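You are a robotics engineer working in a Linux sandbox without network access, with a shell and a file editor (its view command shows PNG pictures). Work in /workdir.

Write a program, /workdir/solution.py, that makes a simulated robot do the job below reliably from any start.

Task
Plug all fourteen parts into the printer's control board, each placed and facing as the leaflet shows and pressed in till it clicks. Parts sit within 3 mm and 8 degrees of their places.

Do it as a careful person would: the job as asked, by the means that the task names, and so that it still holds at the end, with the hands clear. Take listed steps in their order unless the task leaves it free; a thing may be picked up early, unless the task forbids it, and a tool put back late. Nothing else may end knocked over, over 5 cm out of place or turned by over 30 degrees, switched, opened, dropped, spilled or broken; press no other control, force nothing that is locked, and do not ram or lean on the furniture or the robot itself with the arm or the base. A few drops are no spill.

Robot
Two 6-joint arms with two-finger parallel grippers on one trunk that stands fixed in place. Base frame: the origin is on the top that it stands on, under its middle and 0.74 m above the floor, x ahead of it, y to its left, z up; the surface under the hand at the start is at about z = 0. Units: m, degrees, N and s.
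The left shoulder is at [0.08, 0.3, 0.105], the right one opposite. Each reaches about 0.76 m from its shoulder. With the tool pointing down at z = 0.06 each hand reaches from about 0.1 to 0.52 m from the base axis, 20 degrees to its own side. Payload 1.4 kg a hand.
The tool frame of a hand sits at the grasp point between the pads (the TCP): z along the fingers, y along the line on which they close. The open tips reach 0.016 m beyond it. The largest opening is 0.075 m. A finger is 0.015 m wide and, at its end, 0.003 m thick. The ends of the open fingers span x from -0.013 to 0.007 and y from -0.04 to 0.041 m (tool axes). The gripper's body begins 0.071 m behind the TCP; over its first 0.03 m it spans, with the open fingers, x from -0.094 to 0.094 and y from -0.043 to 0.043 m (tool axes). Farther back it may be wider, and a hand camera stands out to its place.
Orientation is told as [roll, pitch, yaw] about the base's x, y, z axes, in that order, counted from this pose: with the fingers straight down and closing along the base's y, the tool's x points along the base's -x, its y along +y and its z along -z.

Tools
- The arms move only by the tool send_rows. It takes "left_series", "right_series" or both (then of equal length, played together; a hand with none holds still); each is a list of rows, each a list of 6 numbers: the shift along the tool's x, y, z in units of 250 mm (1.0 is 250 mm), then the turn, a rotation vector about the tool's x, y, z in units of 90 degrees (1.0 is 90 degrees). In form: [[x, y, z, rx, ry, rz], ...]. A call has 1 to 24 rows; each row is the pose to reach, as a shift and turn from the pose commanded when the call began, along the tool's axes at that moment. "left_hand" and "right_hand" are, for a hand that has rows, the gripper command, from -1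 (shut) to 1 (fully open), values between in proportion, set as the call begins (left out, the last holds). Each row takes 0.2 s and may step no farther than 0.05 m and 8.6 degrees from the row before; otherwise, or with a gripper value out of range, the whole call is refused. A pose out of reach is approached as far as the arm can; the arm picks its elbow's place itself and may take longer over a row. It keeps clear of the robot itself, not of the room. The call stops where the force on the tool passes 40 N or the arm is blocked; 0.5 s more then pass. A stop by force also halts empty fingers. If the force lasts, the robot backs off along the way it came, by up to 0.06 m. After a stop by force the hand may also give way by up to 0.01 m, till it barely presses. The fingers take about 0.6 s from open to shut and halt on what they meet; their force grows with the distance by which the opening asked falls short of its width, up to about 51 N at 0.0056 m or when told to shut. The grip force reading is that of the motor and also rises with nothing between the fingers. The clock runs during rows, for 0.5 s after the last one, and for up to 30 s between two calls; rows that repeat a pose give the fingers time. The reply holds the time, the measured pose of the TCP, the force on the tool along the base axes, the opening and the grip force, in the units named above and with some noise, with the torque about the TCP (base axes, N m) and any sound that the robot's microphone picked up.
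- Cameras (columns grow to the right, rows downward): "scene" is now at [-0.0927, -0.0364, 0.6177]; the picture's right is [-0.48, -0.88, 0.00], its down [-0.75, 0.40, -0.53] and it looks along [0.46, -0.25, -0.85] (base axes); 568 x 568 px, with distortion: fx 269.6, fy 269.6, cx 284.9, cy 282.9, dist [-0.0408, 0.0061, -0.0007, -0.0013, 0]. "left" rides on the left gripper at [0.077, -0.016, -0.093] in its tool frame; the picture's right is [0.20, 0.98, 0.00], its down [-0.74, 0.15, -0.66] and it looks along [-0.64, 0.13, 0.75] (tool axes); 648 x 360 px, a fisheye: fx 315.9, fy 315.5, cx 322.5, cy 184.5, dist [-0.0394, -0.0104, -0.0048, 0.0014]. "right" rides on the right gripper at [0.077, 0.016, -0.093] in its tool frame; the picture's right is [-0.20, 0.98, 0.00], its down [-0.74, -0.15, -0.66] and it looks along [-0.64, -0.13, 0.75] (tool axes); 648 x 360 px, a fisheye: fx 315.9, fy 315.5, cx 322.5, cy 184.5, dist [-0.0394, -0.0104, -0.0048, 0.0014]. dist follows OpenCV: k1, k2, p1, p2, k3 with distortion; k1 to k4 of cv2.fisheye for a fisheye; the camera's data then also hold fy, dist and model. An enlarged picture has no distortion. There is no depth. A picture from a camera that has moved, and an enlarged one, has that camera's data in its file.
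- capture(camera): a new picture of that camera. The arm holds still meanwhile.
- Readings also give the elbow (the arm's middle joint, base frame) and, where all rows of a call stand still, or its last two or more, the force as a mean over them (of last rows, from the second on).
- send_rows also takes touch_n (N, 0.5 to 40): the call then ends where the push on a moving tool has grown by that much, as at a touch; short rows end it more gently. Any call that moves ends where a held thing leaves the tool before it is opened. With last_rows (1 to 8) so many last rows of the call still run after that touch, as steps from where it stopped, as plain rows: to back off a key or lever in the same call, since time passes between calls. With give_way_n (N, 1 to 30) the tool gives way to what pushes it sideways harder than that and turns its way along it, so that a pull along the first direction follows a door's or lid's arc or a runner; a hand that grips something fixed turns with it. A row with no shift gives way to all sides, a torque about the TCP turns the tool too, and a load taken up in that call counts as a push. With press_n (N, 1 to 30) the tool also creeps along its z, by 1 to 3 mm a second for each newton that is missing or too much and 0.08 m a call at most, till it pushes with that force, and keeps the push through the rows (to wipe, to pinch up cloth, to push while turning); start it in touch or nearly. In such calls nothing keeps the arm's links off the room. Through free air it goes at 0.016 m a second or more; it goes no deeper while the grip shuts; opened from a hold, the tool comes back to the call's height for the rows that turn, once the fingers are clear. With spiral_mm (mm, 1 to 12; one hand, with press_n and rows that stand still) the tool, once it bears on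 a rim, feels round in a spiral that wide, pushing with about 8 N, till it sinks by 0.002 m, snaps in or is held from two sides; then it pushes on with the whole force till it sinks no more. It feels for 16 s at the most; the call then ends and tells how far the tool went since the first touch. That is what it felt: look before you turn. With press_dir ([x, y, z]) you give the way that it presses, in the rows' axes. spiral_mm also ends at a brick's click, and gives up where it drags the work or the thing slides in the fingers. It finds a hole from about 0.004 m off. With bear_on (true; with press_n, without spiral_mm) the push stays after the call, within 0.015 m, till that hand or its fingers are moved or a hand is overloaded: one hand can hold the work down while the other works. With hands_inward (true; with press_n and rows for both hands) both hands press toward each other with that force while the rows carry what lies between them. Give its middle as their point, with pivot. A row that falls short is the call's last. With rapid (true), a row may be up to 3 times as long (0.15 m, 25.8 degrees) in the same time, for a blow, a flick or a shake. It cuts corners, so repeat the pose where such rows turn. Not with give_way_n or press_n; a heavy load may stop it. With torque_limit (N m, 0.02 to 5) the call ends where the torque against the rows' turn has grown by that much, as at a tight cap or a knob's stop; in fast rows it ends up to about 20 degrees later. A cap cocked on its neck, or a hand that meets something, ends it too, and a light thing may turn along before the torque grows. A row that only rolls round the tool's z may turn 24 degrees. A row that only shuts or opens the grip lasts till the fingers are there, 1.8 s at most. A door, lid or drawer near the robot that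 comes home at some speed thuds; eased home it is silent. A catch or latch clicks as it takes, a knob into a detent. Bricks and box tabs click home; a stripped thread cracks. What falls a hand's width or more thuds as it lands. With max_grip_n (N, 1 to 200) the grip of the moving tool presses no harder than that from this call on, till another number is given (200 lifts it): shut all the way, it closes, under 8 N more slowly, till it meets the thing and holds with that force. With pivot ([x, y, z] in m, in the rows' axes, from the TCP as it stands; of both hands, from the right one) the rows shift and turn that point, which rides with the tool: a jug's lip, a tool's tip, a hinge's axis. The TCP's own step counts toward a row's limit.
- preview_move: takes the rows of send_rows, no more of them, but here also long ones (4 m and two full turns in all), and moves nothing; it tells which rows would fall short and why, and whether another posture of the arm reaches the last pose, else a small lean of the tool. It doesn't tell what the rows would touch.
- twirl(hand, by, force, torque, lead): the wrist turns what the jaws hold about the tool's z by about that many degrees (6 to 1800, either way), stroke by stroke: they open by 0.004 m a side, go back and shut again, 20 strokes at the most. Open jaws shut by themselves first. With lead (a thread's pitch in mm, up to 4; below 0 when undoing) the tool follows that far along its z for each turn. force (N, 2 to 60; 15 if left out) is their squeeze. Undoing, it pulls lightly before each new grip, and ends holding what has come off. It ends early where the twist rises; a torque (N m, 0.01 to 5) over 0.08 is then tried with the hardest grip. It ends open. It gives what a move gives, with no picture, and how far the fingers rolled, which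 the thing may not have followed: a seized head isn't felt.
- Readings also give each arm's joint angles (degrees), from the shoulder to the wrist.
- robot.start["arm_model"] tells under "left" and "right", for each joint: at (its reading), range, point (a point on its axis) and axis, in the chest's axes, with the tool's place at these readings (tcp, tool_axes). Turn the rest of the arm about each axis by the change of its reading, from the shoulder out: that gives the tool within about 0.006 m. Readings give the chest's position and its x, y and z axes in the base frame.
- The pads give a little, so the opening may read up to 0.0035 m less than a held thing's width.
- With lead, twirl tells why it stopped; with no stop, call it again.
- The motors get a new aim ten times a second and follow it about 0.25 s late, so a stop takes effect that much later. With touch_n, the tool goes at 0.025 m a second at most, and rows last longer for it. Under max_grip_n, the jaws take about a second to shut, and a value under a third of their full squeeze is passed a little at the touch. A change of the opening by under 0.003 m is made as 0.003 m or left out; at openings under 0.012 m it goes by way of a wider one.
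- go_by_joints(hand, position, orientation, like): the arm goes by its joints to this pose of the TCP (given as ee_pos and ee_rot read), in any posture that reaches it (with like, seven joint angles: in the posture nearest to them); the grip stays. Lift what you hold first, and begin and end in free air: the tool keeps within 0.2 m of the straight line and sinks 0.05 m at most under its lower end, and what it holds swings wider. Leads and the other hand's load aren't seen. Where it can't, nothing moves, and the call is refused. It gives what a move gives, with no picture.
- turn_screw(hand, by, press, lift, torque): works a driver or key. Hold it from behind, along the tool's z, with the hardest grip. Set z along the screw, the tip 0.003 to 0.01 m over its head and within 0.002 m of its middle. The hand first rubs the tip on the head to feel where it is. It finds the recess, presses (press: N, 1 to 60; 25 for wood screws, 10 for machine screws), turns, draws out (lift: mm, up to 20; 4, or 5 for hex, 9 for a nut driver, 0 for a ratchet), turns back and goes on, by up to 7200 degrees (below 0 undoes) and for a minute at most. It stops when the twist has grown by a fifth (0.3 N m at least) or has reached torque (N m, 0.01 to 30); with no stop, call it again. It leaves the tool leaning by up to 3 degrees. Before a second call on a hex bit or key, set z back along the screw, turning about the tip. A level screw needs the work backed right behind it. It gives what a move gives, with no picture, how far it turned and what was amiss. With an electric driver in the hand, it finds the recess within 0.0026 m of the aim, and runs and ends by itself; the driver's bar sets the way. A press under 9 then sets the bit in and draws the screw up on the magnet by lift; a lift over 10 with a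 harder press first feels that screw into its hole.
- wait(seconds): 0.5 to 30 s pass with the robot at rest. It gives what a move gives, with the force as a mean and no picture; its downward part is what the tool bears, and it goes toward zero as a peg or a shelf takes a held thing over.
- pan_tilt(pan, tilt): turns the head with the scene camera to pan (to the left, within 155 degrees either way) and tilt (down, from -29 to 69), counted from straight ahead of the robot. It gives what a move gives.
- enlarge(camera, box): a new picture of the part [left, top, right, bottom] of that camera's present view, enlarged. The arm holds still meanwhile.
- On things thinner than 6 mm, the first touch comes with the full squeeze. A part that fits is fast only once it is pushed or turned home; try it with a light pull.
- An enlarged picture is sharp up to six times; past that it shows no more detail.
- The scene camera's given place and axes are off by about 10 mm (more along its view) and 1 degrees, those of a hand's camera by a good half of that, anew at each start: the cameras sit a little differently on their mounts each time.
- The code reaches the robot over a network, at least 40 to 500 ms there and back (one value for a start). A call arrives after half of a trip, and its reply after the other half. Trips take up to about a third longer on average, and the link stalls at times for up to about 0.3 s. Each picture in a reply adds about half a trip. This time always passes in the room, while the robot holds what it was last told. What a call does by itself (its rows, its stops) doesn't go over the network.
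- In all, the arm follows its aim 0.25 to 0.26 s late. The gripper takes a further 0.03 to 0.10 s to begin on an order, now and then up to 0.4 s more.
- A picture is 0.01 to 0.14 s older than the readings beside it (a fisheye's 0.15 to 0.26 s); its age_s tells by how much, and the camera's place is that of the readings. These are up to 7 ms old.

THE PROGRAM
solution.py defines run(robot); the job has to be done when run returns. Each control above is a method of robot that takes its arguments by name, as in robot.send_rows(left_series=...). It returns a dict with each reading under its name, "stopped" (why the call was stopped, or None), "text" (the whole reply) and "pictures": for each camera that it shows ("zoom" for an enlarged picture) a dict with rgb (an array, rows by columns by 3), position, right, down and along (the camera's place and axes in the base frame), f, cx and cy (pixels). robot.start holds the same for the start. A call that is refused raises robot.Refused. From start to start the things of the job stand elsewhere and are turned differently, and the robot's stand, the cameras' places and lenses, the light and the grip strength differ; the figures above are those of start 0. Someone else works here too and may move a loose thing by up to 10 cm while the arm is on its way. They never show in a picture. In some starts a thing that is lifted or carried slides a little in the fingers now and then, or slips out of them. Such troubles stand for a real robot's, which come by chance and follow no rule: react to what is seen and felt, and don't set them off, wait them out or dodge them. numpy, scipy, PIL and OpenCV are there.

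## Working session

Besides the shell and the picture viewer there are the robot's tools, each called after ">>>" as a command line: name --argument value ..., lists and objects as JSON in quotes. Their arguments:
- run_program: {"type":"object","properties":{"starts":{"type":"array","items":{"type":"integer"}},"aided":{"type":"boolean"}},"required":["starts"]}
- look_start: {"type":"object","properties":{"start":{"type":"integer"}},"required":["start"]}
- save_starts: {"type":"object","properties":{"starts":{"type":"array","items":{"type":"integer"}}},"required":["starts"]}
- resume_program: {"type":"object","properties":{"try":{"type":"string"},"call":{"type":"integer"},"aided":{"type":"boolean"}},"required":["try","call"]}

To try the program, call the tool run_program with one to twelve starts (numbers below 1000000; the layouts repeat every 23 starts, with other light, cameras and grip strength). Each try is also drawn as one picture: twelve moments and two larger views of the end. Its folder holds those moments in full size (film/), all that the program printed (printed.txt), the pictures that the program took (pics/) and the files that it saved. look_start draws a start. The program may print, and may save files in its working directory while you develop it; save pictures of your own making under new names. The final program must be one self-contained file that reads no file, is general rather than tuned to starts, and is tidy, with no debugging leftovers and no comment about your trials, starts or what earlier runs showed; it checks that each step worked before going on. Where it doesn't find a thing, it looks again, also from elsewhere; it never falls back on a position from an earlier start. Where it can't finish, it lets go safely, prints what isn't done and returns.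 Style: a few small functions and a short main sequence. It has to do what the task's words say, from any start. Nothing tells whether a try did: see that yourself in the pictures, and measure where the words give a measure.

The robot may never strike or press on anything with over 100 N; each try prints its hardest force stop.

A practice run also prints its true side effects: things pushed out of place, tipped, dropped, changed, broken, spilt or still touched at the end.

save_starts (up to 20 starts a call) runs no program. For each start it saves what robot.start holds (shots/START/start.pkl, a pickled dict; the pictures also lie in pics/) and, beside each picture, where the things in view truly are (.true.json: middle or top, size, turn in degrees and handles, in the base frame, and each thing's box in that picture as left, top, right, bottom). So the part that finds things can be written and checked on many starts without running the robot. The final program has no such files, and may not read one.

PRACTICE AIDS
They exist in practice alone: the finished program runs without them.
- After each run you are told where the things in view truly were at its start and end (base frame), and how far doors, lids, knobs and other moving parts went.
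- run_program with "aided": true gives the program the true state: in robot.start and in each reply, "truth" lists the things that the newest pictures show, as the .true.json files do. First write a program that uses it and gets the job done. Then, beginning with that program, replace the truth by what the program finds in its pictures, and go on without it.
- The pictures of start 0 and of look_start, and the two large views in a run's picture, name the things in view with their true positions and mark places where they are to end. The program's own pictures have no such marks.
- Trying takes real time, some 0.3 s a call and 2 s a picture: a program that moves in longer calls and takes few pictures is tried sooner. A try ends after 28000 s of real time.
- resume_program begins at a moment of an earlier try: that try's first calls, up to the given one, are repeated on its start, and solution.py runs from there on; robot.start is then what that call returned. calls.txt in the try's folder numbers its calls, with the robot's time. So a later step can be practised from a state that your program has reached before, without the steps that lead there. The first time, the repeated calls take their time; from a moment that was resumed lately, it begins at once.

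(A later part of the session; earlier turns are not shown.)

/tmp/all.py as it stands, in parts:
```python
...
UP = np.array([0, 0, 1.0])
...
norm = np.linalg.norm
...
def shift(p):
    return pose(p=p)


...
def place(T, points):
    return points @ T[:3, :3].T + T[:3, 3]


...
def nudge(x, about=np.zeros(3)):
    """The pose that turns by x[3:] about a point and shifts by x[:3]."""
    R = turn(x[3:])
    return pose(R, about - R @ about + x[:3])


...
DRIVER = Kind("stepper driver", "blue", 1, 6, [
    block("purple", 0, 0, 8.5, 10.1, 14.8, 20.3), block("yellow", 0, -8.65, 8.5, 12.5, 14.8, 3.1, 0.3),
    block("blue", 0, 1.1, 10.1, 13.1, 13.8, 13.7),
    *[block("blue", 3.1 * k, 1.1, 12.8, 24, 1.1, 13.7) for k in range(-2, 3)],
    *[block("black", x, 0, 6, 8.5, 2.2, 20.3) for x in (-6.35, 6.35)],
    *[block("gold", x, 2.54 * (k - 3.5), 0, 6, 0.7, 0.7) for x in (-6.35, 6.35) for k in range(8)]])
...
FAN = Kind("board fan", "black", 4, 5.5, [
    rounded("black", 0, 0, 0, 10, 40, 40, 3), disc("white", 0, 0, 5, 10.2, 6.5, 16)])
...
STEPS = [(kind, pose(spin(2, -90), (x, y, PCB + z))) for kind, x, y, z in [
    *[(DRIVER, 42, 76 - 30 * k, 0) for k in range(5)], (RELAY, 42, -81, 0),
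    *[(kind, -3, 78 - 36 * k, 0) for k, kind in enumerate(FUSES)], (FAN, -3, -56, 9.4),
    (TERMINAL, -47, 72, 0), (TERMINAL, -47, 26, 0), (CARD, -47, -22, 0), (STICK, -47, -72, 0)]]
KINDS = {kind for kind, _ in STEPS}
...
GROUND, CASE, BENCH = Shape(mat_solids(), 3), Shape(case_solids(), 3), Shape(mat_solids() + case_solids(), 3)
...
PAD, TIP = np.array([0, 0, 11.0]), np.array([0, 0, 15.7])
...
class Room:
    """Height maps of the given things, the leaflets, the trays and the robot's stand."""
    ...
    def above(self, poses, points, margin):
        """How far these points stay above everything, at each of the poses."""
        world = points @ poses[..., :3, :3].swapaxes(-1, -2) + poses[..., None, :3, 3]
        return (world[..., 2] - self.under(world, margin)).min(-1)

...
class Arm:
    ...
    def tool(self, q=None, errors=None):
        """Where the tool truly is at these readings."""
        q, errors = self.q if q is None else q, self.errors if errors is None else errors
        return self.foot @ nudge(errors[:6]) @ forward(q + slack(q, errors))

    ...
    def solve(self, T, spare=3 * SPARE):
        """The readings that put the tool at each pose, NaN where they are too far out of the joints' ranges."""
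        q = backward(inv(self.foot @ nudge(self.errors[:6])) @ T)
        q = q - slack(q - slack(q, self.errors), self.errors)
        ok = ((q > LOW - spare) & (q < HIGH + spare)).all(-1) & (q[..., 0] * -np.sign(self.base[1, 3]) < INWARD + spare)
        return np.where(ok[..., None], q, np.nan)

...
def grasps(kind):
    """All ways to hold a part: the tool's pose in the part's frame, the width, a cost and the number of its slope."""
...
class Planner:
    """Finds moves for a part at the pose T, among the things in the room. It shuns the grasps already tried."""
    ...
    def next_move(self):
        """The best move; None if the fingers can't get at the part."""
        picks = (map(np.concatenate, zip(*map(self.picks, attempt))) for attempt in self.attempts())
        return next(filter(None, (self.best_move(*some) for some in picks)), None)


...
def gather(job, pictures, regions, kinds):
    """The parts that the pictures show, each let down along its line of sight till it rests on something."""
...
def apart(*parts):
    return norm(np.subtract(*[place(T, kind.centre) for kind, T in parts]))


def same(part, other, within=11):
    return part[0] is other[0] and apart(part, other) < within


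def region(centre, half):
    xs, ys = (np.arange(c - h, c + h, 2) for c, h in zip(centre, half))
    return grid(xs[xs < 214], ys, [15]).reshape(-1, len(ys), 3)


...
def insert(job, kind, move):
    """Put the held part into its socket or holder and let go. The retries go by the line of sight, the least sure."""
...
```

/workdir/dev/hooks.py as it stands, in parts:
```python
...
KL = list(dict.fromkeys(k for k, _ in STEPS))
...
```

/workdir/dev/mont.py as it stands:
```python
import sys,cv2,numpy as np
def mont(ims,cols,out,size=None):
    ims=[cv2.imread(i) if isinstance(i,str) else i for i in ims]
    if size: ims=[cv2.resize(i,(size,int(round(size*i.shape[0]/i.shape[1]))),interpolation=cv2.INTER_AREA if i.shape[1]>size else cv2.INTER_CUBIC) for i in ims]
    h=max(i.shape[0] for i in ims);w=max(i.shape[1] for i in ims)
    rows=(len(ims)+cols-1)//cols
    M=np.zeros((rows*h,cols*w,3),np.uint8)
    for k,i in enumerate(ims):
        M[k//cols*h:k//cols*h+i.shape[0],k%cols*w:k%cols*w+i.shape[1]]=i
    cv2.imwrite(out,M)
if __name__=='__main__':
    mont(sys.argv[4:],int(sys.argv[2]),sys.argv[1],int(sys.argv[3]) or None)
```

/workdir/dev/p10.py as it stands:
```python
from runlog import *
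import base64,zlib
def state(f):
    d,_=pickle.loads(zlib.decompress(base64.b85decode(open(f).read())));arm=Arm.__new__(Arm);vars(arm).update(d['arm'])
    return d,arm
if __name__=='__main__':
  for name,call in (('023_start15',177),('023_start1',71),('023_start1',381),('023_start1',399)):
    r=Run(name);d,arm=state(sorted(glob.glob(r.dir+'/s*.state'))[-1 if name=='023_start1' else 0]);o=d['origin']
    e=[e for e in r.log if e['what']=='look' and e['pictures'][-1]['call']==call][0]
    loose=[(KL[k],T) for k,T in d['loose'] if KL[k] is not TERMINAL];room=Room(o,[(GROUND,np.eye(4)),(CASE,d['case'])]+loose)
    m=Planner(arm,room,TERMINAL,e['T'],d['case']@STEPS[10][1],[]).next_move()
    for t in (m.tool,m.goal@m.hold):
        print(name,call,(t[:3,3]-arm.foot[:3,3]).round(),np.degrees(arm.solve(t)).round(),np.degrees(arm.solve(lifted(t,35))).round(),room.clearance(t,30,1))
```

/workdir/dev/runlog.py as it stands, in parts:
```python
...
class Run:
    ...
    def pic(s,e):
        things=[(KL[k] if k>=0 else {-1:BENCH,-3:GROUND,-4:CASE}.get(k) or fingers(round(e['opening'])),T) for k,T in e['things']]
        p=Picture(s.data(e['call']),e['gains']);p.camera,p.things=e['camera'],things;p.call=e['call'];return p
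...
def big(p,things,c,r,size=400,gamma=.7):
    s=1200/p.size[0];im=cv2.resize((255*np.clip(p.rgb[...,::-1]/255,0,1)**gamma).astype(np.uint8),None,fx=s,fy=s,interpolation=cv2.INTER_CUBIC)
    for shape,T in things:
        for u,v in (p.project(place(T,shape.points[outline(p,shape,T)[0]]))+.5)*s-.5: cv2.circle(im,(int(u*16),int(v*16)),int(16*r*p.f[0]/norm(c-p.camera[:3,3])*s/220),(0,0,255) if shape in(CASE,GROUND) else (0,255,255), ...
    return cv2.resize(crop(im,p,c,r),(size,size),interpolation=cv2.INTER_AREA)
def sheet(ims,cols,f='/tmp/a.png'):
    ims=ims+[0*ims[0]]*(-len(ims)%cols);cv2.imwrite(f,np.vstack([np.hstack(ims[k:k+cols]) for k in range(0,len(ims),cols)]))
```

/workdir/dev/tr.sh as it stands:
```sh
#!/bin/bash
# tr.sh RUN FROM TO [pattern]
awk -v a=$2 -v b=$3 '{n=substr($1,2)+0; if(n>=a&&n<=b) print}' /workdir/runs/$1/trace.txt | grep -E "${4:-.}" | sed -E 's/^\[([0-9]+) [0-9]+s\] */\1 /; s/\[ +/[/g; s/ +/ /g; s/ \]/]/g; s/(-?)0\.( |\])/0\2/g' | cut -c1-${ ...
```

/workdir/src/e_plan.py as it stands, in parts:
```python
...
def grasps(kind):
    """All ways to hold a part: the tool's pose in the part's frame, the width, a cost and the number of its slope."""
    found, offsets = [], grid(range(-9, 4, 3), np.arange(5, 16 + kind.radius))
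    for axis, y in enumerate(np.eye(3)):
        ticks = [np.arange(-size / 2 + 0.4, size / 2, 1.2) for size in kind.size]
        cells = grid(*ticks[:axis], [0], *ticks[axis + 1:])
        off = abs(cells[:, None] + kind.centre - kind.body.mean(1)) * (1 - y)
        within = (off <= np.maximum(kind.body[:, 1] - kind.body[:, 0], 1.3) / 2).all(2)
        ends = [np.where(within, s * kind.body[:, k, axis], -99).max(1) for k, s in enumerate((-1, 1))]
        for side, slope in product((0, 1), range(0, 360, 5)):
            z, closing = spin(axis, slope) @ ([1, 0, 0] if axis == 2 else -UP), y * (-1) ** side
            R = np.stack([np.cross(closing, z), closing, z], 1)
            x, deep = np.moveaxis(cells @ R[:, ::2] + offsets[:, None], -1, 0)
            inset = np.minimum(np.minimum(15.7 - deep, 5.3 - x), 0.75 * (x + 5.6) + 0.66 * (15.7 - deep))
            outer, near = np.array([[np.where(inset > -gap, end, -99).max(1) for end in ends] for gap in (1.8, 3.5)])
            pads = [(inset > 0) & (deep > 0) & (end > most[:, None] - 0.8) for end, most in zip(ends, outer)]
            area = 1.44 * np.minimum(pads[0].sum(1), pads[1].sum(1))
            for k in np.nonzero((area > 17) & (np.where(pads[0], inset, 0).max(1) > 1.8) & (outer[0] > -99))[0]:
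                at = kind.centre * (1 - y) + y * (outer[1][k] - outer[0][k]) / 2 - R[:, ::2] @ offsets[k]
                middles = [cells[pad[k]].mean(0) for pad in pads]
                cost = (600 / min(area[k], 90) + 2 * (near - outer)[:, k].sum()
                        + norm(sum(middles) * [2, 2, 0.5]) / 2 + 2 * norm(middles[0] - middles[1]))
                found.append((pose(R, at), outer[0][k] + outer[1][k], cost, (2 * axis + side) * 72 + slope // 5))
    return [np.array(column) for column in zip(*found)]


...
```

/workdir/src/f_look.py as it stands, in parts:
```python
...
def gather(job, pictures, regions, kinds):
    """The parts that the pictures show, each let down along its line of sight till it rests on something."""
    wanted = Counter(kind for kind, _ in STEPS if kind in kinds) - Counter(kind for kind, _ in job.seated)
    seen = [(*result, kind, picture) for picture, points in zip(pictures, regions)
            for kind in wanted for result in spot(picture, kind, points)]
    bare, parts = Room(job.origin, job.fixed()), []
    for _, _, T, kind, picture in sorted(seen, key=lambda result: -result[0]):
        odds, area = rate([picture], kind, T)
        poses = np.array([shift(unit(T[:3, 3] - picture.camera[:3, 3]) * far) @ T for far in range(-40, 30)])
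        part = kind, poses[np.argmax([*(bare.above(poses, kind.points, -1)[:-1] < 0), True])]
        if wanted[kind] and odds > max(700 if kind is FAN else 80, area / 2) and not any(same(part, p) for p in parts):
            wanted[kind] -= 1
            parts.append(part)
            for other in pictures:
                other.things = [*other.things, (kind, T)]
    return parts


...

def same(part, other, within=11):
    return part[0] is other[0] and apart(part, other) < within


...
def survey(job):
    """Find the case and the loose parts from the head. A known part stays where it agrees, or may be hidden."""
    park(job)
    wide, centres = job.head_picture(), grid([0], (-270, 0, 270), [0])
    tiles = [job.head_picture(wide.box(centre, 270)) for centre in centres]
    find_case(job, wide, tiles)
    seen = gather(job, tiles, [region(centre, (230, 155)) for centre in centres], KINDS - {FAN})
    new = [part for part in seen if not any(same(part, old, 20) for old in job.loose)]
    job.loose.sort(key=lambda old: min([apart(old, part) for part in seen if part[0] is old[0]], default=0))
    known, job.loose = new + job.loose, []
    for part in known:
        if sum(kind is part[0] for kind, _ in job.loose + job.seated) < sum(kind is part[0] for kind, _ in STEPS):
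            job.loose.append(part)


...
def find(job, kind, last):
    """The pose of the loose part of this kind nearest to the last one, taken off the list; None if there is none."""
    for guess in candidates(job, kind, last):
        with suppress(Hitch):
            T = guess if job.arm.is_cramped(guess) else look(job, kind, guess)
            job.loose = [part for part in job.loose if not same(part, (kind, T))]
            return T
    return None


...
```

```bash
cd /workdir; cat dev/p11.py; cat dev/runlog.py dev/lib.py dev/sub.py | head -70
```

```text
# replay logged looks through the planner, simulating the chain of moves with a mock oracle
from p10 import *
def rw(q): return np.degrees(q[2])
def chain(arm,room,kind,T,seat):
    out=[];tried=[]
    for n in range(6):
        m=Planner(arm,room,kind,T,seat,tried).next_move()
        if m is None: return out+['NONE']
        tried.append(m.tool)
        out.append(('P' if m.plugs else 'U' if m.goal[2,2]>.9 else 'L')+'%d/%d'%(rw(arm.solve(m.tool)),rw(arm.solve(m.goal@m.hold)))+str(place(m.goal,kind.centre)[:2].round().astype(int).tolist()).replace(' ','')*(not m.plugs))
        if m.plugs: return out
        c=place(m.goal,kind.centre);T=nudge(np.r_[0,0,0,np.cross(m.goal[:3,:3]@np.rint(m.goal[2,:3]),UP)],c)@m.goal
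        for _ in range(2): T=nudge(np.r_[0,0,0,np.cross(T[:3,:3]@np.rint(T[2,:3]),UP)],c)@T
        if not m.goes_in: T=shift(-UP*room.above(T,kind.points,-1))@T
    return out
if __name__=='__main__':
  import sys
  for name in sys.argv[1:]:
    r=Run(name);fs=sorted(glob.glob(r.dir+'/s*.state'),key=lambda f:int(f.split('/s')[-1][:-6]))
    for n,f in enumerate(fs[:14]):
        call=int(f.split('/s')[-1][:-6]);d,arm=state(f);o=d['origin'];kind,seat=STEPS[n]
        if kind in (FAN,CARD,STICK): continue
        arm.can_visit=lambda tool,*a: rw(arm.solve(tool))<63 and norm((tool[:3,3]+o)[:2])>170
        e=[e for e in r.log if e['what']=='look' and e['pictures'][-1]['call']>call][0]
        loose=[(KL[k],T) for k,T in d['loose'] if KL[k] is not kind or norm(T[:3,3]-e['T'][:3,3])>25]
        room=Room(o,[(GROUND,np.eye(4)),(CASE,d['case'])]+loose+[(KL[k],d['case']@T) for k,T in d['seated']])
        print(name,kind.name[:8],*chain(arm,room,kind,e['T'],d['case']@seat),flush=True)
from lib import *
KL=list(dict.fromkeys(k for k,_ in STEPS))
class Run:
    def __init__(s,name):
        s.dir=glob.glob(f'/workdir/runs/{name}*')[0] if '_' not in name else f'/workdir/runs/{name}'
        s.log=pickle.load(open(s.dir+'/log.pkl','rb'))
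        calls=[int(l.split()[0]) for l in open(s.dir+'/calls.txt') if l.split()[-1] in('capture','enlarge')]
        files=sorted((f for f in glob.glob(s.dir+'/pics/*.png') if not os.path.basename(f).startswith('000_')),key=lambda f:int(os.path.basename(f).split('_')[0]))
        s.files=dict(zip(calls[len(calls)-len(files):],files))
    def data(s,call):
        f=s.files[call];d=json.load(open(f[:-3]+'json'));d['rgb']=cv2.imread(f)[...,::-1];return d
    def pic(s,e):
        things=[(KL[k] if k>=0 else {-1:BENCH,-3:GROUND,-4:CASE}.get(k) or fingers(round(e['opening'])),T) for k,T in e['things']]
        p=Picture(s.data(e['call']),e['gains']);p.camera,p.things=e['camera'],things;p.call=e['call'];return p
    def entries(s,what,kind=None):
        return [dict(e,pictures=[s.pic(p) for p in e['pictures']]) for e in s.log if e['what']==what and (kind is None or KL[e['kind']] is kind)]
def crop(im,p,c,r):
    u,v=p.project(c);h=int(r*p.f[0]/norm(c-p.camera[:3,3]));s=len(im)/p.size[0];return cv2.getRectSubPix(im,(int(2*h*s),)*2,(float(u*s),float(v*s)))
def big(p,things,c,r,size=400,gamma=.7):
    s=1200/p.size[0];im=cv2.resize((255*np.clip(p.rgb[...,::-1]/255,0,1)**gamma).astype(np.uint8),None,fx=s,fy=s,interpolation=cv2.INTER_CUBIC)
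    for shape,T in things:
        for u,v in (p.project(place(T,shape.points[outline(p,shape,T)[0]]))+.5)*s-.5: cv2.circle(im,(int(u*16),int(v*16)),int(16*r*p.f[0]/norm(c-p.camera[:3,3])*s/220),(0,0,255) if shape in(CASE,GROUND) else (0,255,255),-1,cv2.LINE_AA,4)
    return cv2.resize(crop(im,p,c,r),(size,size),interpolation=cv2.INTER_AREA)
def sheet(ims,cols,f='/tmp/a.png'):
    ims=ims+[0*ims[0]]*(-len(ims)%cols);cv2.imwrite(f,np.vstack([np.hstack(ims[k:k+cols]) for k in range(0,len(ims),cols)]))
import os,glob,pickle,time,json
os.environ['OMP_NUM_THREADS']='1';os.environ['OPENBLAS_NUM_THREADS']='1'
exec(compile(''.join(open(f).read() for f in sorted(glob.glob('/workdir/src/[a-y]_*.py'))),'/tmp/all.py','exec'))
open('/tmp/all.py','w').write(''.join(open(f).read() for f in sorted(glob.glob('/workdir/src/[a-y]_*.py'))))
from mont import mont
np.set_printoptions(precision=2,suppress=True,linewidth=180)
def draw(p,things,scale=1,col=(0,255,255),gamma=.75):
    im=cv2.resize((255*np.clip(p.rgb[...,::-1]/255,0,1)**gamma).astype(np.uint8),None,fx=scale,fy=scale,interpolation=cv2.INTER_CUBIC)
    for shape,T in things:
        for u,v in (p.project(place(T,shape.points[outline(p,shape,T)[0]]))+.5)*scale-.5: cv2.circle(im,(int(u*16),int(v*16)),int(16*max(.6,len(im)/450)),col,-1,cv2.LINE_AA,4)
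    return im
def sub(f,a,b):
    f='/workdir/'+f;s=open(f).read();assert s.count(a)==1,(f,a,s.count(a));open(f,'w').write(s.replace(a,b))
A,B,C,D,E,F,G,H=['src/'+n+'.py' for n in 'a_geometry b_vision c_room d_arm e_plan f_look g_job h_main'.split()]
```

```bash
cd /workdir; W=200 dev/tr.sh 025_start15 88 99 'plan|text'; W=200 dev/tr.sh 025_start8 850 880 'look|plan|text|dip|wiggle|press'; W=200 dev/tr.sh 032_start17 535 560 'look|plan|text|dip|wiggle|press|fingers'; cd dev; cat > /tmp/g1.py <<'E'
import sys;sys.path.insert(0,'/workdir/dev')
from lib import *
for kind in (DRIVER,):
    holds,w,c,s=grasps(kind)
    k=np.nonzero(holds[:,2,2]<-.999)[0]
    for g in np.unique(s[k]):
        j=k[s[k]==g];j=j[np.argsort(c[j])[:9]]
        print(kind.name,g)
        for i in j: print('  ',place(holds[i],PAD),round(w[i],1),round(c[i],1))
E
python3 /tmp/g1.py | head -24
```

```text
91 plan 0s right PLUG x lean 0 0 pad [0 -3. 17.] width 14.8 open 28.8 to [43. 75.8 23.5] q [-72. 12. 21. 55. -2. 64.]
97 text: ['stopped in row 1 (right hand): the force on the tool passed its limit at 40 N (the readings are from after the stop); the commanded pose is now the measured one']
852 text: ['heard: snap']
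853 press held z [4. 3.6 3. 1.1 -3.1 -0.7] xy [1.2 -0.1] [-0.1 -0.1] F 18 open 4.5 clicks 1 None
865 look yellow fuse odds 647 per 2.3 at [146.2 -1.9 10.7] moved [1.5 0.9 0.1] up [0.0, 1.0, 0.0] turned 0 rested [1. 0.1 -1.8] lead 886 in 2
866 plan 2s right UP x lean 35 45 pad [0 4.9 12.9] width 19.0 open 33.0 to [14.4 270 10] q [-30 40 -3. 72. 30 57.]
874 text: ['stopped in row 4 (left hand): the force on the tool passed its limit at 42 N (the readings are from after the stop); the commanded pose is now the measured one']
539 look heater relay odds 1822 per 2.4 at [-65.8 236.3 16.] moved [-0.8 -3.7 0] up [1.0, -0.0, 0.0] turned 0 rested [0.1 0.4 -0.9] lead 1560 in 2
540 fingers 38 -> 38.0 miss [1.5 1.3 -0.5] shift [1.1 1. 0.8] F [-0.2, -2.1, -1.3]
543 plan 2s right UP y lean 40 45 pad [-0.4 0 10.9] width 23.2 open 37.2 to [-185.1 259.7 0.5] q [77. 34. 11. 69. -35. -54.]
549 fingers 0 -> 22.1 miss [-0.6 -1. 2.8] shift [0.1 0.3 0.1] F [-0.3, 2.6, 0.8]
555 text: ["stopped in row 3 (right hand): the force on the tool passed its limit at 49 N (the readings are from after the stop) (hand on the robot's body); the commanded pose is now the measured one"
stepper driver 0
   [0.   2.97 7.  ] 14.9 8.0
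   [0.   2.97 6.  ] 14.9 8.1
   [0.   2.97 8.  ] 14.9 8.2
   [ 0.   -0.03 12.  ] 14.9 8.5
   [0.   2.97 9.  ] 14.9 8.6
   [ 0.   -0.03 11.  ] 14.9 8.6
   [ 0.   -0.03 13.  ] 14.9 8.8
   [ 0.   -0.03 10.  ] 14.9 8.8
   [ 0.   -0.03 14.  ] 14.9 9.0
stepper driver 72
   [ 0.   -3.03  8.  ] 14.9 7.1
   [ 0.   -3.03  9.  ] 14.9 7.1
   [ 0.   -3.03  7.  ] 14.9 7.4
   [ 0.   -3.03 10.  ] 14.9 7.5
   [ 0.   -3.03 11.  ] 14.9 7.9
   [ 0.   -3.03  6.  ] 14.9 7.9
   [ 0.   -3.03 12.  ] 14.9 8.2
   [ 0.   -3.03 13.  ] 14.9 8.9
   [ 0.   -6.03 10.  ] 14.9 8.9
stepper driver 144
   [-3.   -0.03  6.  ] 20.4 16.4
   [-3.   -0.03  7.  ] 20.4 16.9
   [-3.   -0.03  8.  ] 20.4 17.4
```

```bash
cd /workdir/dev; cat > /tmp/g2.py <<'E'
import sys;sys.path.insert(0,'/workdir/dev')
from p10 import *
def chain(arm,room,kind,T,seat):
    out=[];tried=[]
    for n in range(6):
        m=Planner(arm,room,kind,T,seat,tried).next_move()
        if m is None: return out+['NONE']
        tried.append(m.tool)
        out.append(('P' if m.plugs else 'U' if m.goal[2,2]>.9 else 'L')+'xyz'[abs(m.hold[:3,1]).argmax()]+str(place(m.hold,PAD).round().astype(int).tolist()).replace(' ','')+'%.1f'%m.width)
        if m.plugs: return out
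        c=place(m.goal,kind.centre);T=nudge(np.r_[0,0,0,np.cross(m.goal[:3,:3]@np.rint(m.goal[2,:3]),UP)],c)@m.goal
        for _ in range(2): T=nudge(np.r_[0,0,0,np.cross(T[:3,:3]@np.rint(T[2,:3]),UP)],c)@T
        if not m.goes_in: T=shift(-UP*room.above(T,kind.points,-1))@T
    return out
for name in sys.argv[1:]:
    r=Run(name);fs=sorted(glob.glob(r.dir+'/s*.state'),key=lambda f:int(f.split('/s')[-1][:-6]))
    for n,f in enumerate(fs[:14]):
        call=int(f.split('/s')[-1][:-6]);d,arm=state(f);o=d['origin'];kind,seat=STEPS[n]
        arm.can_visit=lambda tool,*a: np.degrees(arm.solve(tool)[2])<63 and norm((tool[:3,3]+o)[:2])>170
        e=[e for e in r.log if e['what']=='look' and e['pictures'][-1]['call']>call][0]
        loose=[(KL[k],T) for k,T in d['loose'] if KL[k] is not kind or norm(T[:3,3]-e['T'][:3,3])>25]
        room=Room(o,[(GROUND,np.eye(4)),(CASE,d['case'])]+loose+[(KL[k],d['case']@T) for k,T in d['seated']])
        print(name[4:],kind.name[:8],*chain(arm,room,kind,e['T'],d['case']@seat),flush=True)
E
python3 /tmp/g2.py 037_start32 > /tmp/before.txt; cd ..; python3 - <<'E'
import sys;sys.path.insert(0,'/workdir/dev');from sub import *
sub(E,"(end > most[:, None] - 0.8)","(end > most[:, None] - 0.4)")
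E
cd dev; python3 /tmp/g2.py 037_start32 > /tmp/after.txt; cat /tmp/before.txt; diff /tmp/before.txt /tmp/after.txt | grep '^>'
```

```text
start32 stepper  Ly[-2,0,12]20.4 Uy[0,0,8]20.4 Px[0,-3,17]14.8
start32 stepper  Uy[3,1,22]13.7 Px[0,-3,17]14.8
start32 stepper  Ly[-2,0,9]20.4 Uy[2,0,10]20.4 Px[0,-3,17]14.8
start32 stepper  Uy[0,0,8]20.4 Px[0,-3,17]14.8
start32 stepper  Ly[-2,0,9]20.4 Uy[0,0,8]20.4 Px[0,-3,17]14.8
start32 heater r Ly[-2,0,15]23.2 Uy[0,0,15]23.2 Px[0,-3,18]16.0
start32 red fuse Lx[0,-3,6]19.0 Ux[0,-5,14]19.0 Py[3,0,16]5.4
start32 blue fus Lz[0,-3,9]18.9 Ux[0,-5,14]19.0 Py[3,0,16]5.4
start32 yellow f Lz[-2,-3,9]18.9 Ux[0,-5,14]19.0 Py[3,0,16]5.4
start32 board fa Px[0,-3,3]40.0
start32 terminal Lx[0,-1,9]22.0 Ux[0,1,10]22.0 Px[0,-2,18]22.0
start32 terminal Px[0,-2,18]22.0
start32 wireless Py[-3,0,17]6.0
start32 firmware Px[0,0,20]18.0
> start32 stepper  Ly[-2,0,12]20.4 Uy[0,0,8]20.4 Px[0,0,21]13.5
> start32 stepper  Uy[3,1,22]13.7 Px[0,0,21]13.5
> start32 stepper  Ly[-2,0,9]20.4 Uy[2,0,10]20.4 Px[0,0,21]13.5
> start32 stepper  Uy[0,0,8]20.4 Px[0,0,21]13.5
> start32 stepper  Ly[-2,0,9]20.4 Uy[0,0,8]20.4 Px[0,0,21]13.5
```

```bash
cd /workdir; python3 - <<'E'
import sys;sys.path.insert(0,'/workdir/dev');from sub import *
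sub(F,"""        if wanted[kind] and odds > max(700 if kind is FAN else 80, area / 2) and not any(same(part, p) for p in parts):
""","""        if wanted[kind] and odds > max(700 if kind is FAN else 80, area / 2) and not overlaps(part, parts):
""")
sub(F,'''def same(part, other, within=11):
    return part[0] is other[0] and apart(part, other) < within
''','''def overlaps(part, others):
    return any(apart(part, other) < 18 for other in others)
''')
sub(F,'''    """Find the case and the loose parts from the head. A known part stays where it agrees, or may be hidden."""''',
'''    """Find the case and the loose parts from the head. The known parts stay on the list, as they may be hidden."""''')
sub(F,'''    seen = gather(job, tiles, [region(centre, (230, 155)) for centre in centres], KINDS - {FAN})
    new = [part for part in seen if not any(same(part, old, 20) for old in job.loose)]
    job.loose.sort(key=lambda old: min([apart(old, part) for part in seen if part[0] is old[0]], default=0))
    known, job.loose = new + job.loose, []
    for part in known:
        if sum(kind is part[0] for kind, _ in job.loose + job.seated) < sum(kind is part[0] for kind, _ in STEPS):
            job.loose.append(part)
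''','''    for part in gather(job, tiles, [region(centre, (230, 155)) for centre in centres], KINDS - {FAN}):
        if not overlaps(part, [old for old in job.loose if old[0] is part[0]]):
            job.loose.append(part)
''')
sub(F,"if not same(part, (kind, T))]","if not overlaps(part, [(kind, T)])]")
E
grep -n "same(" src/*.py dev/hooks.py; tail -1 runs/037_start52/printed.txt | cut -c1-900; W=150 dev/tr.sh 037_start52 0 620 'HITCH|plan|=====|in hand|board|text|press|dip|wiggle' | head -90
```

```text
step5---+(198:part doesn't go in) step4---+(429:part doesn't go in) step5---+(564:stopped in row 5 (;654:part doesn't go in) step3+ step4+(910:part has slid in f) heat2+ red3+ blue7--+(1281:part doesn't go in;1382:part has slid in f) yell3+ boar1+ term3S+ term4+ wire1+ firm1+ | sim 4278 real 4384 s
54 ===== stepper driver 1
71 plan 5s right LAY y lean 0 0 pad [-2. 0 12.] width 20.4 open 34.4 to [-45. 272. 15.4] q [9. 29. 3. 62. -3. -41.]
100 plan 2s right UP y lean 40 40 pad [0.4 0 8.4] width 20.4 open 34.4 to [-65.4 -220.3 9.2] q [42. -14. 56. 22. 26. -41.]
127 plan 1s right PLUG x lean 0 0 pad [0 -3. 17.] width 14.8 open 28.8 to [42.8 75.8 23.5] q [-61. 18. 14. 61. -4. -2.]
139 in hand [-0.2 -0.8 -0.5 -0.6 0.7 0.9] odds 308 per 1.0
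139 board [1. 0.3 -0.5 -0.1 -0.1 0] 0.56 0.56 case [1.7 0.1 -0.1]
145 dip miss [-0.1 0.2 2.3]
147 wiggle 2.5 [0.1 0.2 7.3] -> [0.2 -0.1 7.2] turn [0.1 -0.4 0.1]
148 wiggle 3.5 [0.2 -0.1 7.2] -> [-0.1 -0.2 7.] turn [0.1 -0.3 0.1]
149 wiggle 4.5 [-0.1 -0.2 7.] -> [-0.6 -0.5 6.6] turn [0.3 -0.1 0.2]
156 press held z [6.6 6.9 6.8 6.6 6. 2.9 2.8 7.] xy [-0.6 -0.5] [-3.2 -0.1] F 34 open 12.5 clicks 0 None
159 in hand [-0.3 -0.8 -0.6 -0.4 1.1 0.8] odds 357 per 1.3
159 board [-0.5 0.4 -0.4 -0.1 -0.1 0.2] 0.56 0.56 case [1.5 0.3 0.1]
165 dip miss [-0.3 -0.1 2.]
167 wiggle 2.5 [-0.2 0.7 7.] -> [-0.1 1. 6.9] turn [0.1 -0.4 0.3]
168 wiggle 3.5 [-0.1 1. 6.9] -> [0.2 -0.2 6.9] turn [0.1 -0.4 0.3]
169 wiggle 4.5 [0.2 -0.2 6.9] -> [-0.8 0.7 6.7] turn [0.4 -0.1 0.1]
176 press held z [6.7 6.6 6.6 6.6 6. 3.5 2.8 6.7] xy [-0.8 0.7] [-2.9 1.3] F 33 open 12.5 clicks 0 None
179 in hand [-0.2 -0.8 -0.7 -0.5 1.1 0.7] odds 354 per 1.2
179 board [0.4 -0.4 -0.3 -0.1 -0.1 -0.1] 0.55 0.55 case [1.8 -0.1 0]
185 dip miss [0.2 0.3 1.9]
187 wiggle 2.5 [0.3 0.5 6.8] -> [0.4 0.1 6.8] turn [0.1 -0.4 -0.1]
188 wiggle 3.5 [0.4 0.1 6.8] -> [0.4 0.7 6.8] turn [0.2 -0.4 0.1]
189 wiggle 4.5 [0.4 0.7 6.8] -> [-1.9 0.1 6.8] turn [0.2 0.2 0]
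196 press held z [6.8 6.6 6.5 6.5 6.1 2.9 2.4 6.8] xy [-1.9 0.1] [-4.4 0.2] F 32 open 12.5 clicks 0 None
198 HITCH the part doesn't go in
227 plan 2s right UP y lean 35 45 pad [0.9 0 9.] width 20.4 open 29.4 to [-145.5 -219.8 1.2] q [18. 40 -4. 75. 29. 57.]
256 plan 1s right PLUG x lean 0 0 pad [0 -3. 17.] width 14.8 open 28.8 to [42.8 75.8 23.5] q [-81. 10 26. 57. -4. 38.]
267 in hand [1.4 1.9 1.9 0.2 1.9 1.3] odds 515 per 1.8
267 board [0.8 -0.2 -0.2 -0.1 -0.1 0] 0.53 0.53 case [1.4 -0.3 -0.2]
273 dip miss [1.2 1.6 -0.2]
277 text: ['heard: snap']
278 press held z [0.4 -0.6 -0.9 -2.1 -1.5] xy [0.3 0.2] [0.9 -0.1] F 16 open 12.5 clicks 1 None
284 ===== stepper driver 2
301 plan 2s right LAY y lean 10 10 pad [0 0 12.] width 20.4 open 34.4 to [-36.5 251.5 15.4] q [-4. 17. 22. 56. -13. -90]
331 plan 1s right UP y lean 40 45 pad [0.4 0 8.4] width 20.4 open 34.4 to [-145.3 -220 0.6] q [80 30 18. 70 -34. -50]
359 plan 1s right PLUG x lean 0 0 pad [0 -3. 17.] width 14.8 open 28.8 to [43.6 45.6 23.5] q [-79. 11. 26. 57. -4. 25.]
370 in hand [-2.5 -0.5 -1.7 -0.8 0.2 0.9] odds 155 per 0.5
370 board [-0.2 0.4 -0.3 -0.1 -0.1 0.2] 0.55 0.55 case [1.5 -0.1 0]
376 dip miss [1.2 -0.4 3.2]
378 wiggle 2.5 [1.3 -0.8 8.2] -> [1.3 -1. 8.] turn [-0.3 -1. 0.4]
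379 wiggle 3.5 [1.3 -1. 8.] -> [1.4 -0.6 8.1] turn [-0.3 -1. 0.3]
380 wiggle 4.5 [1.4 -0.6 8.1] -> [1.2 -0.9 8.] turn [-0.3 -0.9 0.3]
387 press held z [8. 7.9 7.8 7.6 6.3 4.1 4. 8.2] xy [1.2 -0.9] [-1. -0.8] F 32 open 12.5 clicks 0 None
390 in hand [-2.6 -0.5 -1.8 -0.6 0 0.8] odds 196 per 0.8
390 board [-0.2 -0.2 -0.1 -0.1 -0.1 -0.2] 0.54 0.54 case [1.2 -0.2 -0.1]
396 dip miss [1.8 0 5.]
398 wiggle 2.5 [1.7 0 9.9] -> [1.8 0 9.7] turn [0.1 -0.8 0.2]
399 wiggle 3.5 [1.8 0 9.7] -> [1.9 -0.5 9.8] turn [0.1 -0.8 0.1]
400 wiggle 4.5 [1.9 -0.5 9.8] -> [2. -0.1 9.8] turn [0.2 -0.8 0.2]
407 press held z [9.8 9.7 9.6 9.5 7. 5.8 5.7 9.7] xy [2. -0.1] [0.1 0.7] F 35 open 12.5 clicks 0 None
410 in hand [-2.6 -0.5 -1.7 -0.7 -0.1 0.9] odds 200 per 0.8
410 board [-0.1 0.8 -0.3 -0.1 -0.1 0.2] 0.54 0.54 case [1.3 0.4 0.1]
416 dip miss [0.9 -1.8 3.3]
418 wiggle 2.5 [1. -1.5 8.2] -> [1.2 -0.6 8.1] turn [-0.3 -0.6 0.1]
419 wiggle 3.5 [1.2 -0.6 8.1] -> [1.2 -0.9 8.] turn [-0.1 -0.5 0.4]
420 wiggle 4.5 [1.2 -0.9 8.] -> [1.2 -1.1 8.] turn [-0.3 -0.6 0.6]
427 press held z [8. 7.9 7.8 7.7 7. 4.1 3.9 8.1] xy [1.2 -1.1] [-0.9 -0.6] F 33 open 12.5 clicks 0 None
429 HITCH the part doesn't go in
454 plan 1s right PLUG x lean 0 0 pad [0 -3. 17.] width 14.8 open 28.8 to [42.7 45.9 23.5] q [-60 18. 15. 61. -4. -1.]
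465 in hand [0.8 1.9 0.4 -0.2 0.9 1.5] odds 493 per 1.7
465 board [0.4 0.5 -0.4 -0.1 -0.1 0.2] 0.54 0.54 case [1.2 0.3 0.1]
471 dip miss [0.1 -0.3 -2.]
475 text: ['heard: snap']
476 press held z [0.9 0.3 0 -1.3 -0.7] xy [0.1 0] [0.9 0.4] F 15 open 13.8 clicks 1 None
482 ===== stepper driver 3
499 plan 2s right LAY y lean 0 0 pad [-2. 0 12.] width 20.4 open 34.4 to [-45. 272. 15.4] q [26. 15. 21. 58. -2. 101.]
527 plan 1s right UP y lean 40 40 pad [0.4 0 8.4] width 20.4 open 34.4 to [-65.4 -240.3 9.2] q [42. -14. 56. 21. 27. -41.]
555 plan 1s right PLUG x lean 0 0 pad [0 -3. 17.] width 14.8 open 28.8 to [43.2 16.3 23.5] q [-62. 22. 10 62. -4. -3.]
564 text: ['stopped in row 5 (right hand): the held thing left the tool; the commanded pose is now the measured one']
564 HITCH stopped in row 5 (right hand): the held thing left the tool; the commanded pose is now the measured one
585 plan 1s right PLUG x lean 0 0 pad [0 -3. 17.] width 14.8 open 28.8 to [42.7 15.9 23.5] q [-80 11. 25. 57. -4. 25.]
596 in hand [1.1 -0.9 0.1 -0.6 0.7 0.5] odds 269 per 0.9
596 board [0.8 0.1 -0.3 -0.1 -0.1 0.1] 0.51 0.51 case [1.5 -0.1 -0.1]
601 dip miss [1.1 -0.1 1.9]
603 wiggle 2.5 [1. -0.5 6.8] -> [1.2 0.1 6.7] turn [0 -0.8 0.1]
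604 wiggle 3.5 [1.2 0.1 6.7] -> [1.2 0.1 6.7] turn [0.1 -0.8 0.2]
605 wiggle 4.5 [1.2 0.1 6.7] -> [0.9 0.2 6.8] turn [0.1 -0.8 0]
612 press held z [6.8 6.6 6.2 6. 5.2 3.1 2.4 6.7] xy [0.9 0.2] [-1.3 1.2] F 33 open 12.5 clicks 0 None
615 in hand [1.1 -0.8 0.1 -0.5 0.3 0.8] odds 306 per 1.1
615 board [-0.2 0.7 -0.1 -0.1 -0.1 0.2] 0.51 0.51 case [1.4 0.5 0.1]
```

```bash
cd /workdir/dev; cat > /tmp/h1.py <<'E'
import sys;sys.path.insert(0,'/workdir/dev')
from runlog import *
r=Run('037_start52');ims=[]
for e in r.log:
    if e['what']=='hand' and e['pictures'][0]['call'] in (139,267,370,465,596,1223,1242):
        p=r.pic(e['pictures'][0]);k=KL[e['kind']];ims.append(big(p,[(k,e['T']),p.things[0]],place(e['T'],k.centre),22,400))
sheet(ims[:6],3)
E
python3 /tmp/h1.py; cd ..; W=150 dev/tr.sh 037_start52 1150 1500 'HITCH|plan|=====|in hand|text|press'
```

```text
1159 plan 3s right LAY x lean 0 0 pad [0 3. 6.4] width 19.0 open 33.0 to [-38.3 253.3 10.8] q [28. 40 -17. 70 -2. 24.]
1184 plan 0s right UP x lean 40 40 pad [0 5.4 13.9] width 19.0 open 33.0 to [14.4 220 10] q [81. 30 17. 72. -33. -47.]
1195 in hand [0.8 1.9 1.8 -0.3 1.3 0.3] odds -132 per -0.5
1218 plan 1s right PLUG x lean 0 0 pad [0 0 16.4] width 19.0 open 33.0 to [-1.4 42.6 23.5] q [34. 15. 18. 61. -2. 32.]
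1228 in hand [-0.1 1.1 0.6 -1. -1.2 -0.2] odds 362 per 1.7
1245 press held z [5.9 5.5 5.4 5.1 3.7 1.3 0.9 4.2] xy [1.8 -0.1] [0.7 0] F 29 open 17.7 clicks 0 None
1248 in hand [0.3 1.1 0.8 -0.9 -3.8 0] odds 337 per 1.7
1262 in hand [0.2 0.9 0.7 -0.8 -4.1 0] odds 332 per 1.6
1279 press held z [5.3 5.2 4.9 4.5 4.3 2.9 0.8 4.1] xy [2.6 -0.7] [1.6 -1.2] F 30 open 17.7 clicks 0 None
1281 HITCH the part doesn't go in
1312 plan 2s right LAY x lean 0 0 pad [0 3. 12.4] width 19.0 open 33.0 to [-55.5 -220 10.8] q [32. 20 14. 59. -2. 30]
1338 plan 0s right UP x lean 40 40 pad [0 5.4 13.9] width 19.0 open 33.0 to [14.4 220 10] q [-91. 10 45. 38. 36. 88.]
1349 in hand [1.7 1.9 1.7 -0.1 1.4 0.2] odds -55 per -0.2
1372 plan 1s right PLUG y lean 0 0 pad [-3. 0 16.4] width 5.4 open 19.4 to [-2.3 42. 23.5] q [45. 13. 21. 60 -2. -47.]
1382 HITCH the part has slid in the fingers
1382 in hand [0 0 0 0 0 0] odds -0 per -0.0
1410 plan 1s right PLUG y lean 28 10 pad [7.8 0 16.9] width 5.4 open 19.4 to [-2.3 42. 23.5] q [21. 23. 16. 77. 16. 107.]
1420 in hand [-4.4 0 -3.3 0 0 0] odds -16 per -0.4
1434 in hand [0 0 0.1 0 -0.5 0] odds -23 per -0.5
1448 text: ['heard: snap']
1449 press held z [3.6 3.5 3.5 1.9 -1.7 -0.8] xy [-0.2 -0.6] [-1.5 -1.2] F 20 open 4.5 clicks 1 None
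1455 ===== yellow fuse 9
1472 plan 3s right LAY x lean 0 0 pad [0 3. 12.4] width 19.0 open 33.0 to [-38.3 253.3 10.8] q [-8. 30 0 64. -3. 22.]
1497 plan 0s right UP x lean 40 40 pad [0 5.4 13.9] width 19.0 open 33.0 to [14.4 220 10] q [81. 30 17. 71. -34. -49.]
```

View /tmp/a.png

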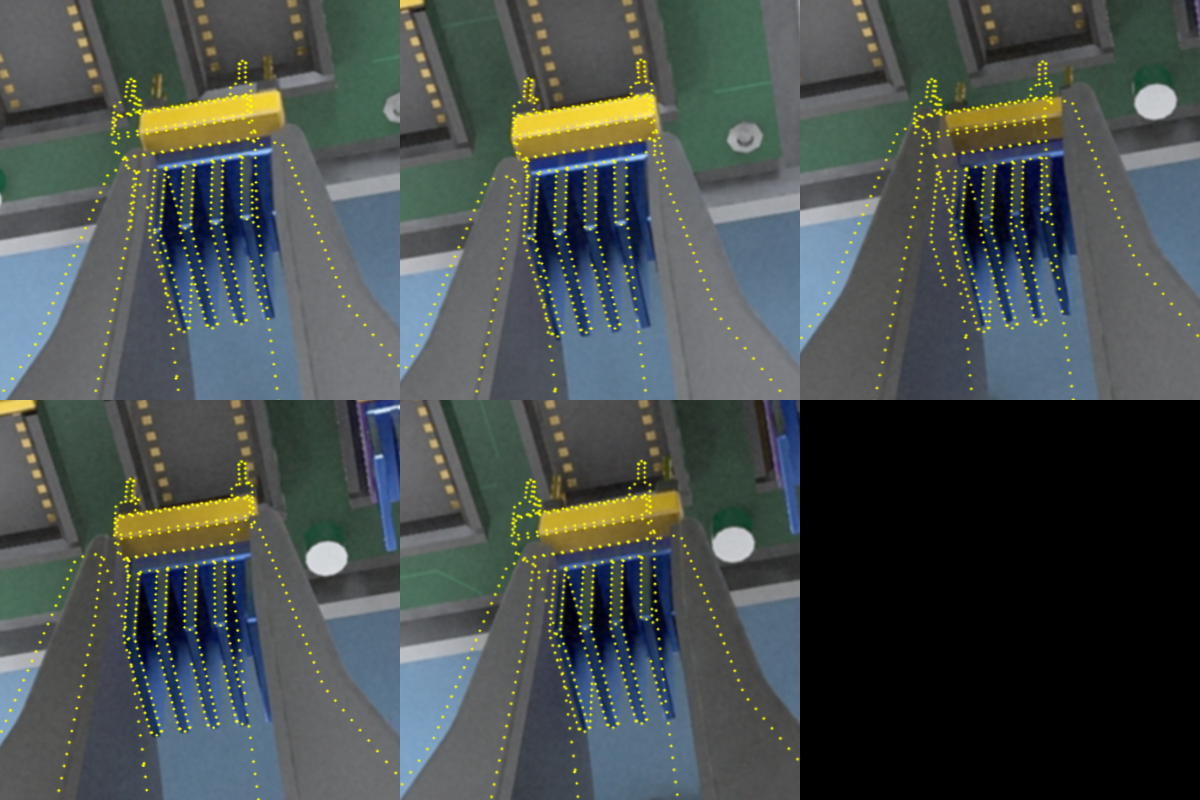

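```bash
cd /workdir; sed -n '1,137p' src/b_vision.py
```

```text
# ---------------------------------------------------------------- pictures

class Picture:
    """A picture, its camera's pose in the world, and the known shapes that it may show."""

    def __init__(self, data, gains):
        self.rgb = cv2.GaussianBlur(data["rgb"].astype(np.float32), (0, 0), 0.7) * gains
        self.size, self.light = np.array(self.rgb.shape[1::-1]), np.median(self.rgb[::4, ::4].max(-1))
        self.f = np.array([data["f"], data.get("fy", data["f"])])
        self.middle = np.array([data["cx"], data["cy"]])
        self.dist, self.fisheye = data.get("dist"), data.get("model") == "fisheye"
        u, _, vt = np.linalg.svd(np.array([data["right"], data["down"], data["along"]]).T)
        self.told = pose(u @ vt, np.array(data["position"]) * 1000)
        self.camera, self.things = self.told, []

    def project(self, points):
        X = place(inv(self.camera), points)
        xy, k = X[..., :2], self.dist
        if self.fisheye:
            t = np.arctan2(norm(xy, axis=-1, keepdims=True), X[..., 2:])
            xy = unit(xy) * t * np.polyval([*k[3::-1], 1], np.minimum(t * t, 1.7))
        else:
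            xy = xy / np.maximum(X[..., 2:], 1e-3)
            if k is not None:
                r2 = np.minimum((xy * xy).sum(-1, keepdims=True), 4)
                xy = xy * (1 + r2 * (k[0] + r2 * k[1]) + 2 * (xy @ [k[3], k[2]])[..., None]) + r2 * [k[3], k[2]]
        return xy * self.f + self.middle

    def holds(self, uv):
        """Which pixels lie in the picture, and in a fisheye's bright circle."""
        inside = ((uv > 2) & (uv < self.size - 3)).all(-1)
        return inside & (norm((uv - self.middle) / self.f, axis=-1) < 0.95) if self.fisheye else inside

    def read(self, uv):
        flat = uv.reshape(-1, uv.shape[-2], 2).astype(np.float32)
        rgb = cv2.remap(self.rgb, flat, None, cv2.INTER_LINEAR, borderMode=cv2.BORDER_REPLICATE)
        return rgb.reshape(uv.shape[:-1] + (3,))

    def behind(self, points, but=None):
        """The known colour along the ray through each point, and the distance of what can hide a part."""
        eye = self.camera[:3, 3]
        rays, colour = unit(points - eye), np.full(len(points), CODE["grey"])
        depth, cover = np.full((2, len(points)), np.inf)
        for shape, T in self.things:
            if shape is not but:
                c, far, _ = shape.cast(place(inv(T), eye), rays @ T[:3, :3])
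                colour, depth = np.where(far < depth, c, colour), np.minimum(far, depth)
                cover = np.where(np.isin(c, (CODE["mat"], CODE["pcb"])), cover, np.minimum(far, cover))
        return colour, cover

    def box(self, centre, radius):
        """The square of the picture that holds a ball."""
        half = np.clip(radius * self.f[0] / norm(centre - self.camera[:3, 3]), 50, self.size.min() / 2)
        middle = np.clip(self.project(centre), half, self.size - half)
        return [round(v) for v in (*middle - half, *middle + half)]


def outline(picture, shape, T):
    """The shape's edge points that show, with the way across each edge and the colours to both sides."""
    eye = place(inv(T), picture.camera[:3, 3])
    k = np.nonzero(picture.holds(picture.project(place(T, shape.points))))[0]
    ray = shape.points[k] - eye
    across, far = unit(np.cross(shape.along[k], ray)), norm(ray, axis=1)
    (ca, da, na), (cb, db, nb) = (shape.cast(eye, unit(ray + s * across)) for s in (0.15, -0.15))
    ok = (abs(np.minimum(da, db) - far) < 0.9) & ((ca != cb) | ((na * nb).sum(1) < 0.8))
    k, across, far, ca, cb = k[ok], across[ok], far[ok], ca[ok], cb[ok]
    for s in (-0.4, 0.4):
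        ok = picture.behind(place(T, shape.points[k] + s * across), None if shape in KINDS else shape)[1] > far - 0.5
        k, across, far, ca, cb = k[ok], across[ok], far[ok], ca[ok], cb[ok]
    return k, across, ca, cb


def edge_terms(picture, shape, T, edges, reach):
    """Look up to reach mm across each edge for it: the normal equations of the pose, and the share found."""
    k, across, ca, cb = edges
    pins = (ca == CODE["gold"]) | (cb == CODE["gold"])
    pixel = norm(place(T, shape.centre) - picture.camera[:3, 3]) / picture.f[0]
    use = (ca != cb) & ~pins if reach > 0.7 or pixel > 0.4 else np.ones(len(k), bool)
    if use.sum() < 5:
        return np.zeros((6, 6)), np.zeros(6), 0
    P, across, along, ca, cb = shape.points[k[use]], across[use], shape.along[k[use]], ca[use], cb[use]
    uv = picture.project(place(T, P))
    G = np.stack([picture.project(place(T, P + e)) - uv for e in np.eye(3) / 100], -1) * 100
    t = unit((G @ along[..., None])[..., 0])
    n = t[:, ::-1] * [1, -1]
    scale = ((G @ across[..., None])[..., 0] * n).sum(1)
    n, scale = n * np.sign(scale)[:, None], abs(scale) + 1e-6
    span = np.maximum(reach * scale, 1.8)[:, None]
    step = np.maximum(span / 10, 0.7)
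    at = np.arange(-13, 14) * step
    line = sum(picture.read((uv + t * step * s)[:, None] + n[:, None] * at[..., None]) for s in (-1, 0, 1)) / 3
    jump = norm(line[:, 3:-1] - line[:, 1:-3], axis=2) / (line[:, 3:-1] + line[:, 1:-3] + 40).mean(2)
    like, rows, at = likeness(line, picture.light * (shape is FAN)), np.arange(len(P)), at[:, 3:-3]
    a, b = like[rows, :, ca], like[rows, :, cb]
    a, b = np.where((ca == CODE["air"])[:, None], np.maximum(a, 1 - b), a), np.where(
        (cb == CODE["air"])[:, None], np.maximum(b, 1 - a), b)
    fits = (np.maximum(a[:, 5:-1], a[:, 6:]) + 0.03) * (np.maximum(b[:, 1:-5], b[:, :-6]) + 0.03)
    peaks = (jump[:, 1:-1] >= jump[:, 2:]) & (jump[:, 1:-1] > jump[:, :-2]) & (abs(at) <= span + 0.1)
    score = np.sqrt(jump[:, 1:-1]) * peaks * fits * np.exp(-1.4 * (at / span) ** 2)
    j = score.argmax(1)
    g0, g1, g2 = jump[rows, j], jump[rows, j + 1], jump[rows, j + 2]
    found = np.minimum(g1 / 0.15, 1) * np.minimum(fits[rows, j] * 2, 1) * (score[rows, j] > 0)
    miss = (at[rows, j] + step[:, 0] * np.clip((g0 - g2) / np.minimum(g0 - 2 * g1 + g2, -1e-6), -1, 1) / 2) / scale
    found /= 1 + (miss / np.maximum(0.5 / scale, 0.3 * reach)) ** 2
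    J = np.einsum("ij,ijk->ik", n, G) / scale[:, None]
    J = np.hstack([J, np.cross(P - shape.centre, J)])
    w = found / np.maximum(0.4 + reach / 2, 1.5 / scale) ** 2
    return J.T @ (J * w[:, None]), J.T @ (w * miss), found.mean()


def fit(pictures, shape, T, reaches, doubt=(4, 30)):
    """Fit a pose to the edges; doubt is that of T, in mm and degrees. Returns pose, information and match."""
    start, prior = T, np.diag((np.repeat(doubt, 6 // len(doubt)) * UNITS) ** -2.0)
    for reach in reaches:
        edges = [outline(p, shape, T) for p in pictures]
        for _ in range(3):
            A, b, match = map(sum, zip(*[edge_terms(p, shape, T, e, reach) for p, e in zip(pictures, edges)]))
            pull = prior @ offset(inv(T) @ start, shape.centre)
            T = T @ nudge(1.2 * np.linalg.solve(A + 2 * prior, b + pull), shape.centre)
    return T, A, match / len(pictures)


def evidence(picture, kind, centre, n, cell):
    """On a grid that faces the camera: how much more each pixel goes with the part than with what lies behind."""
    axes = facing(centre - picture.camera[:3, 3])
    side = (np.arange(n) - (n - 1) / 2) * cell
    points = centre + grid(side, side)[:, ::-1] @ axes[:, :2].T
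    uv = picture.project(points)
    like = likeness(picture.read(uv.reshape(n, n, 2)), picture.light * (kind is FAN)).reshape(n * n, -1)
    colour, cover = picture.behind(points)
    other = np.maximum(like[np.arange(n * n), colour], 0.3 * like[:, -1])
    odds = np.log(like[:, kind.colours] + 0.03) - np.log(other[:, None] + 0.06)
    return axes, points, odds * picture.holds(uv)[:, None], cover
```

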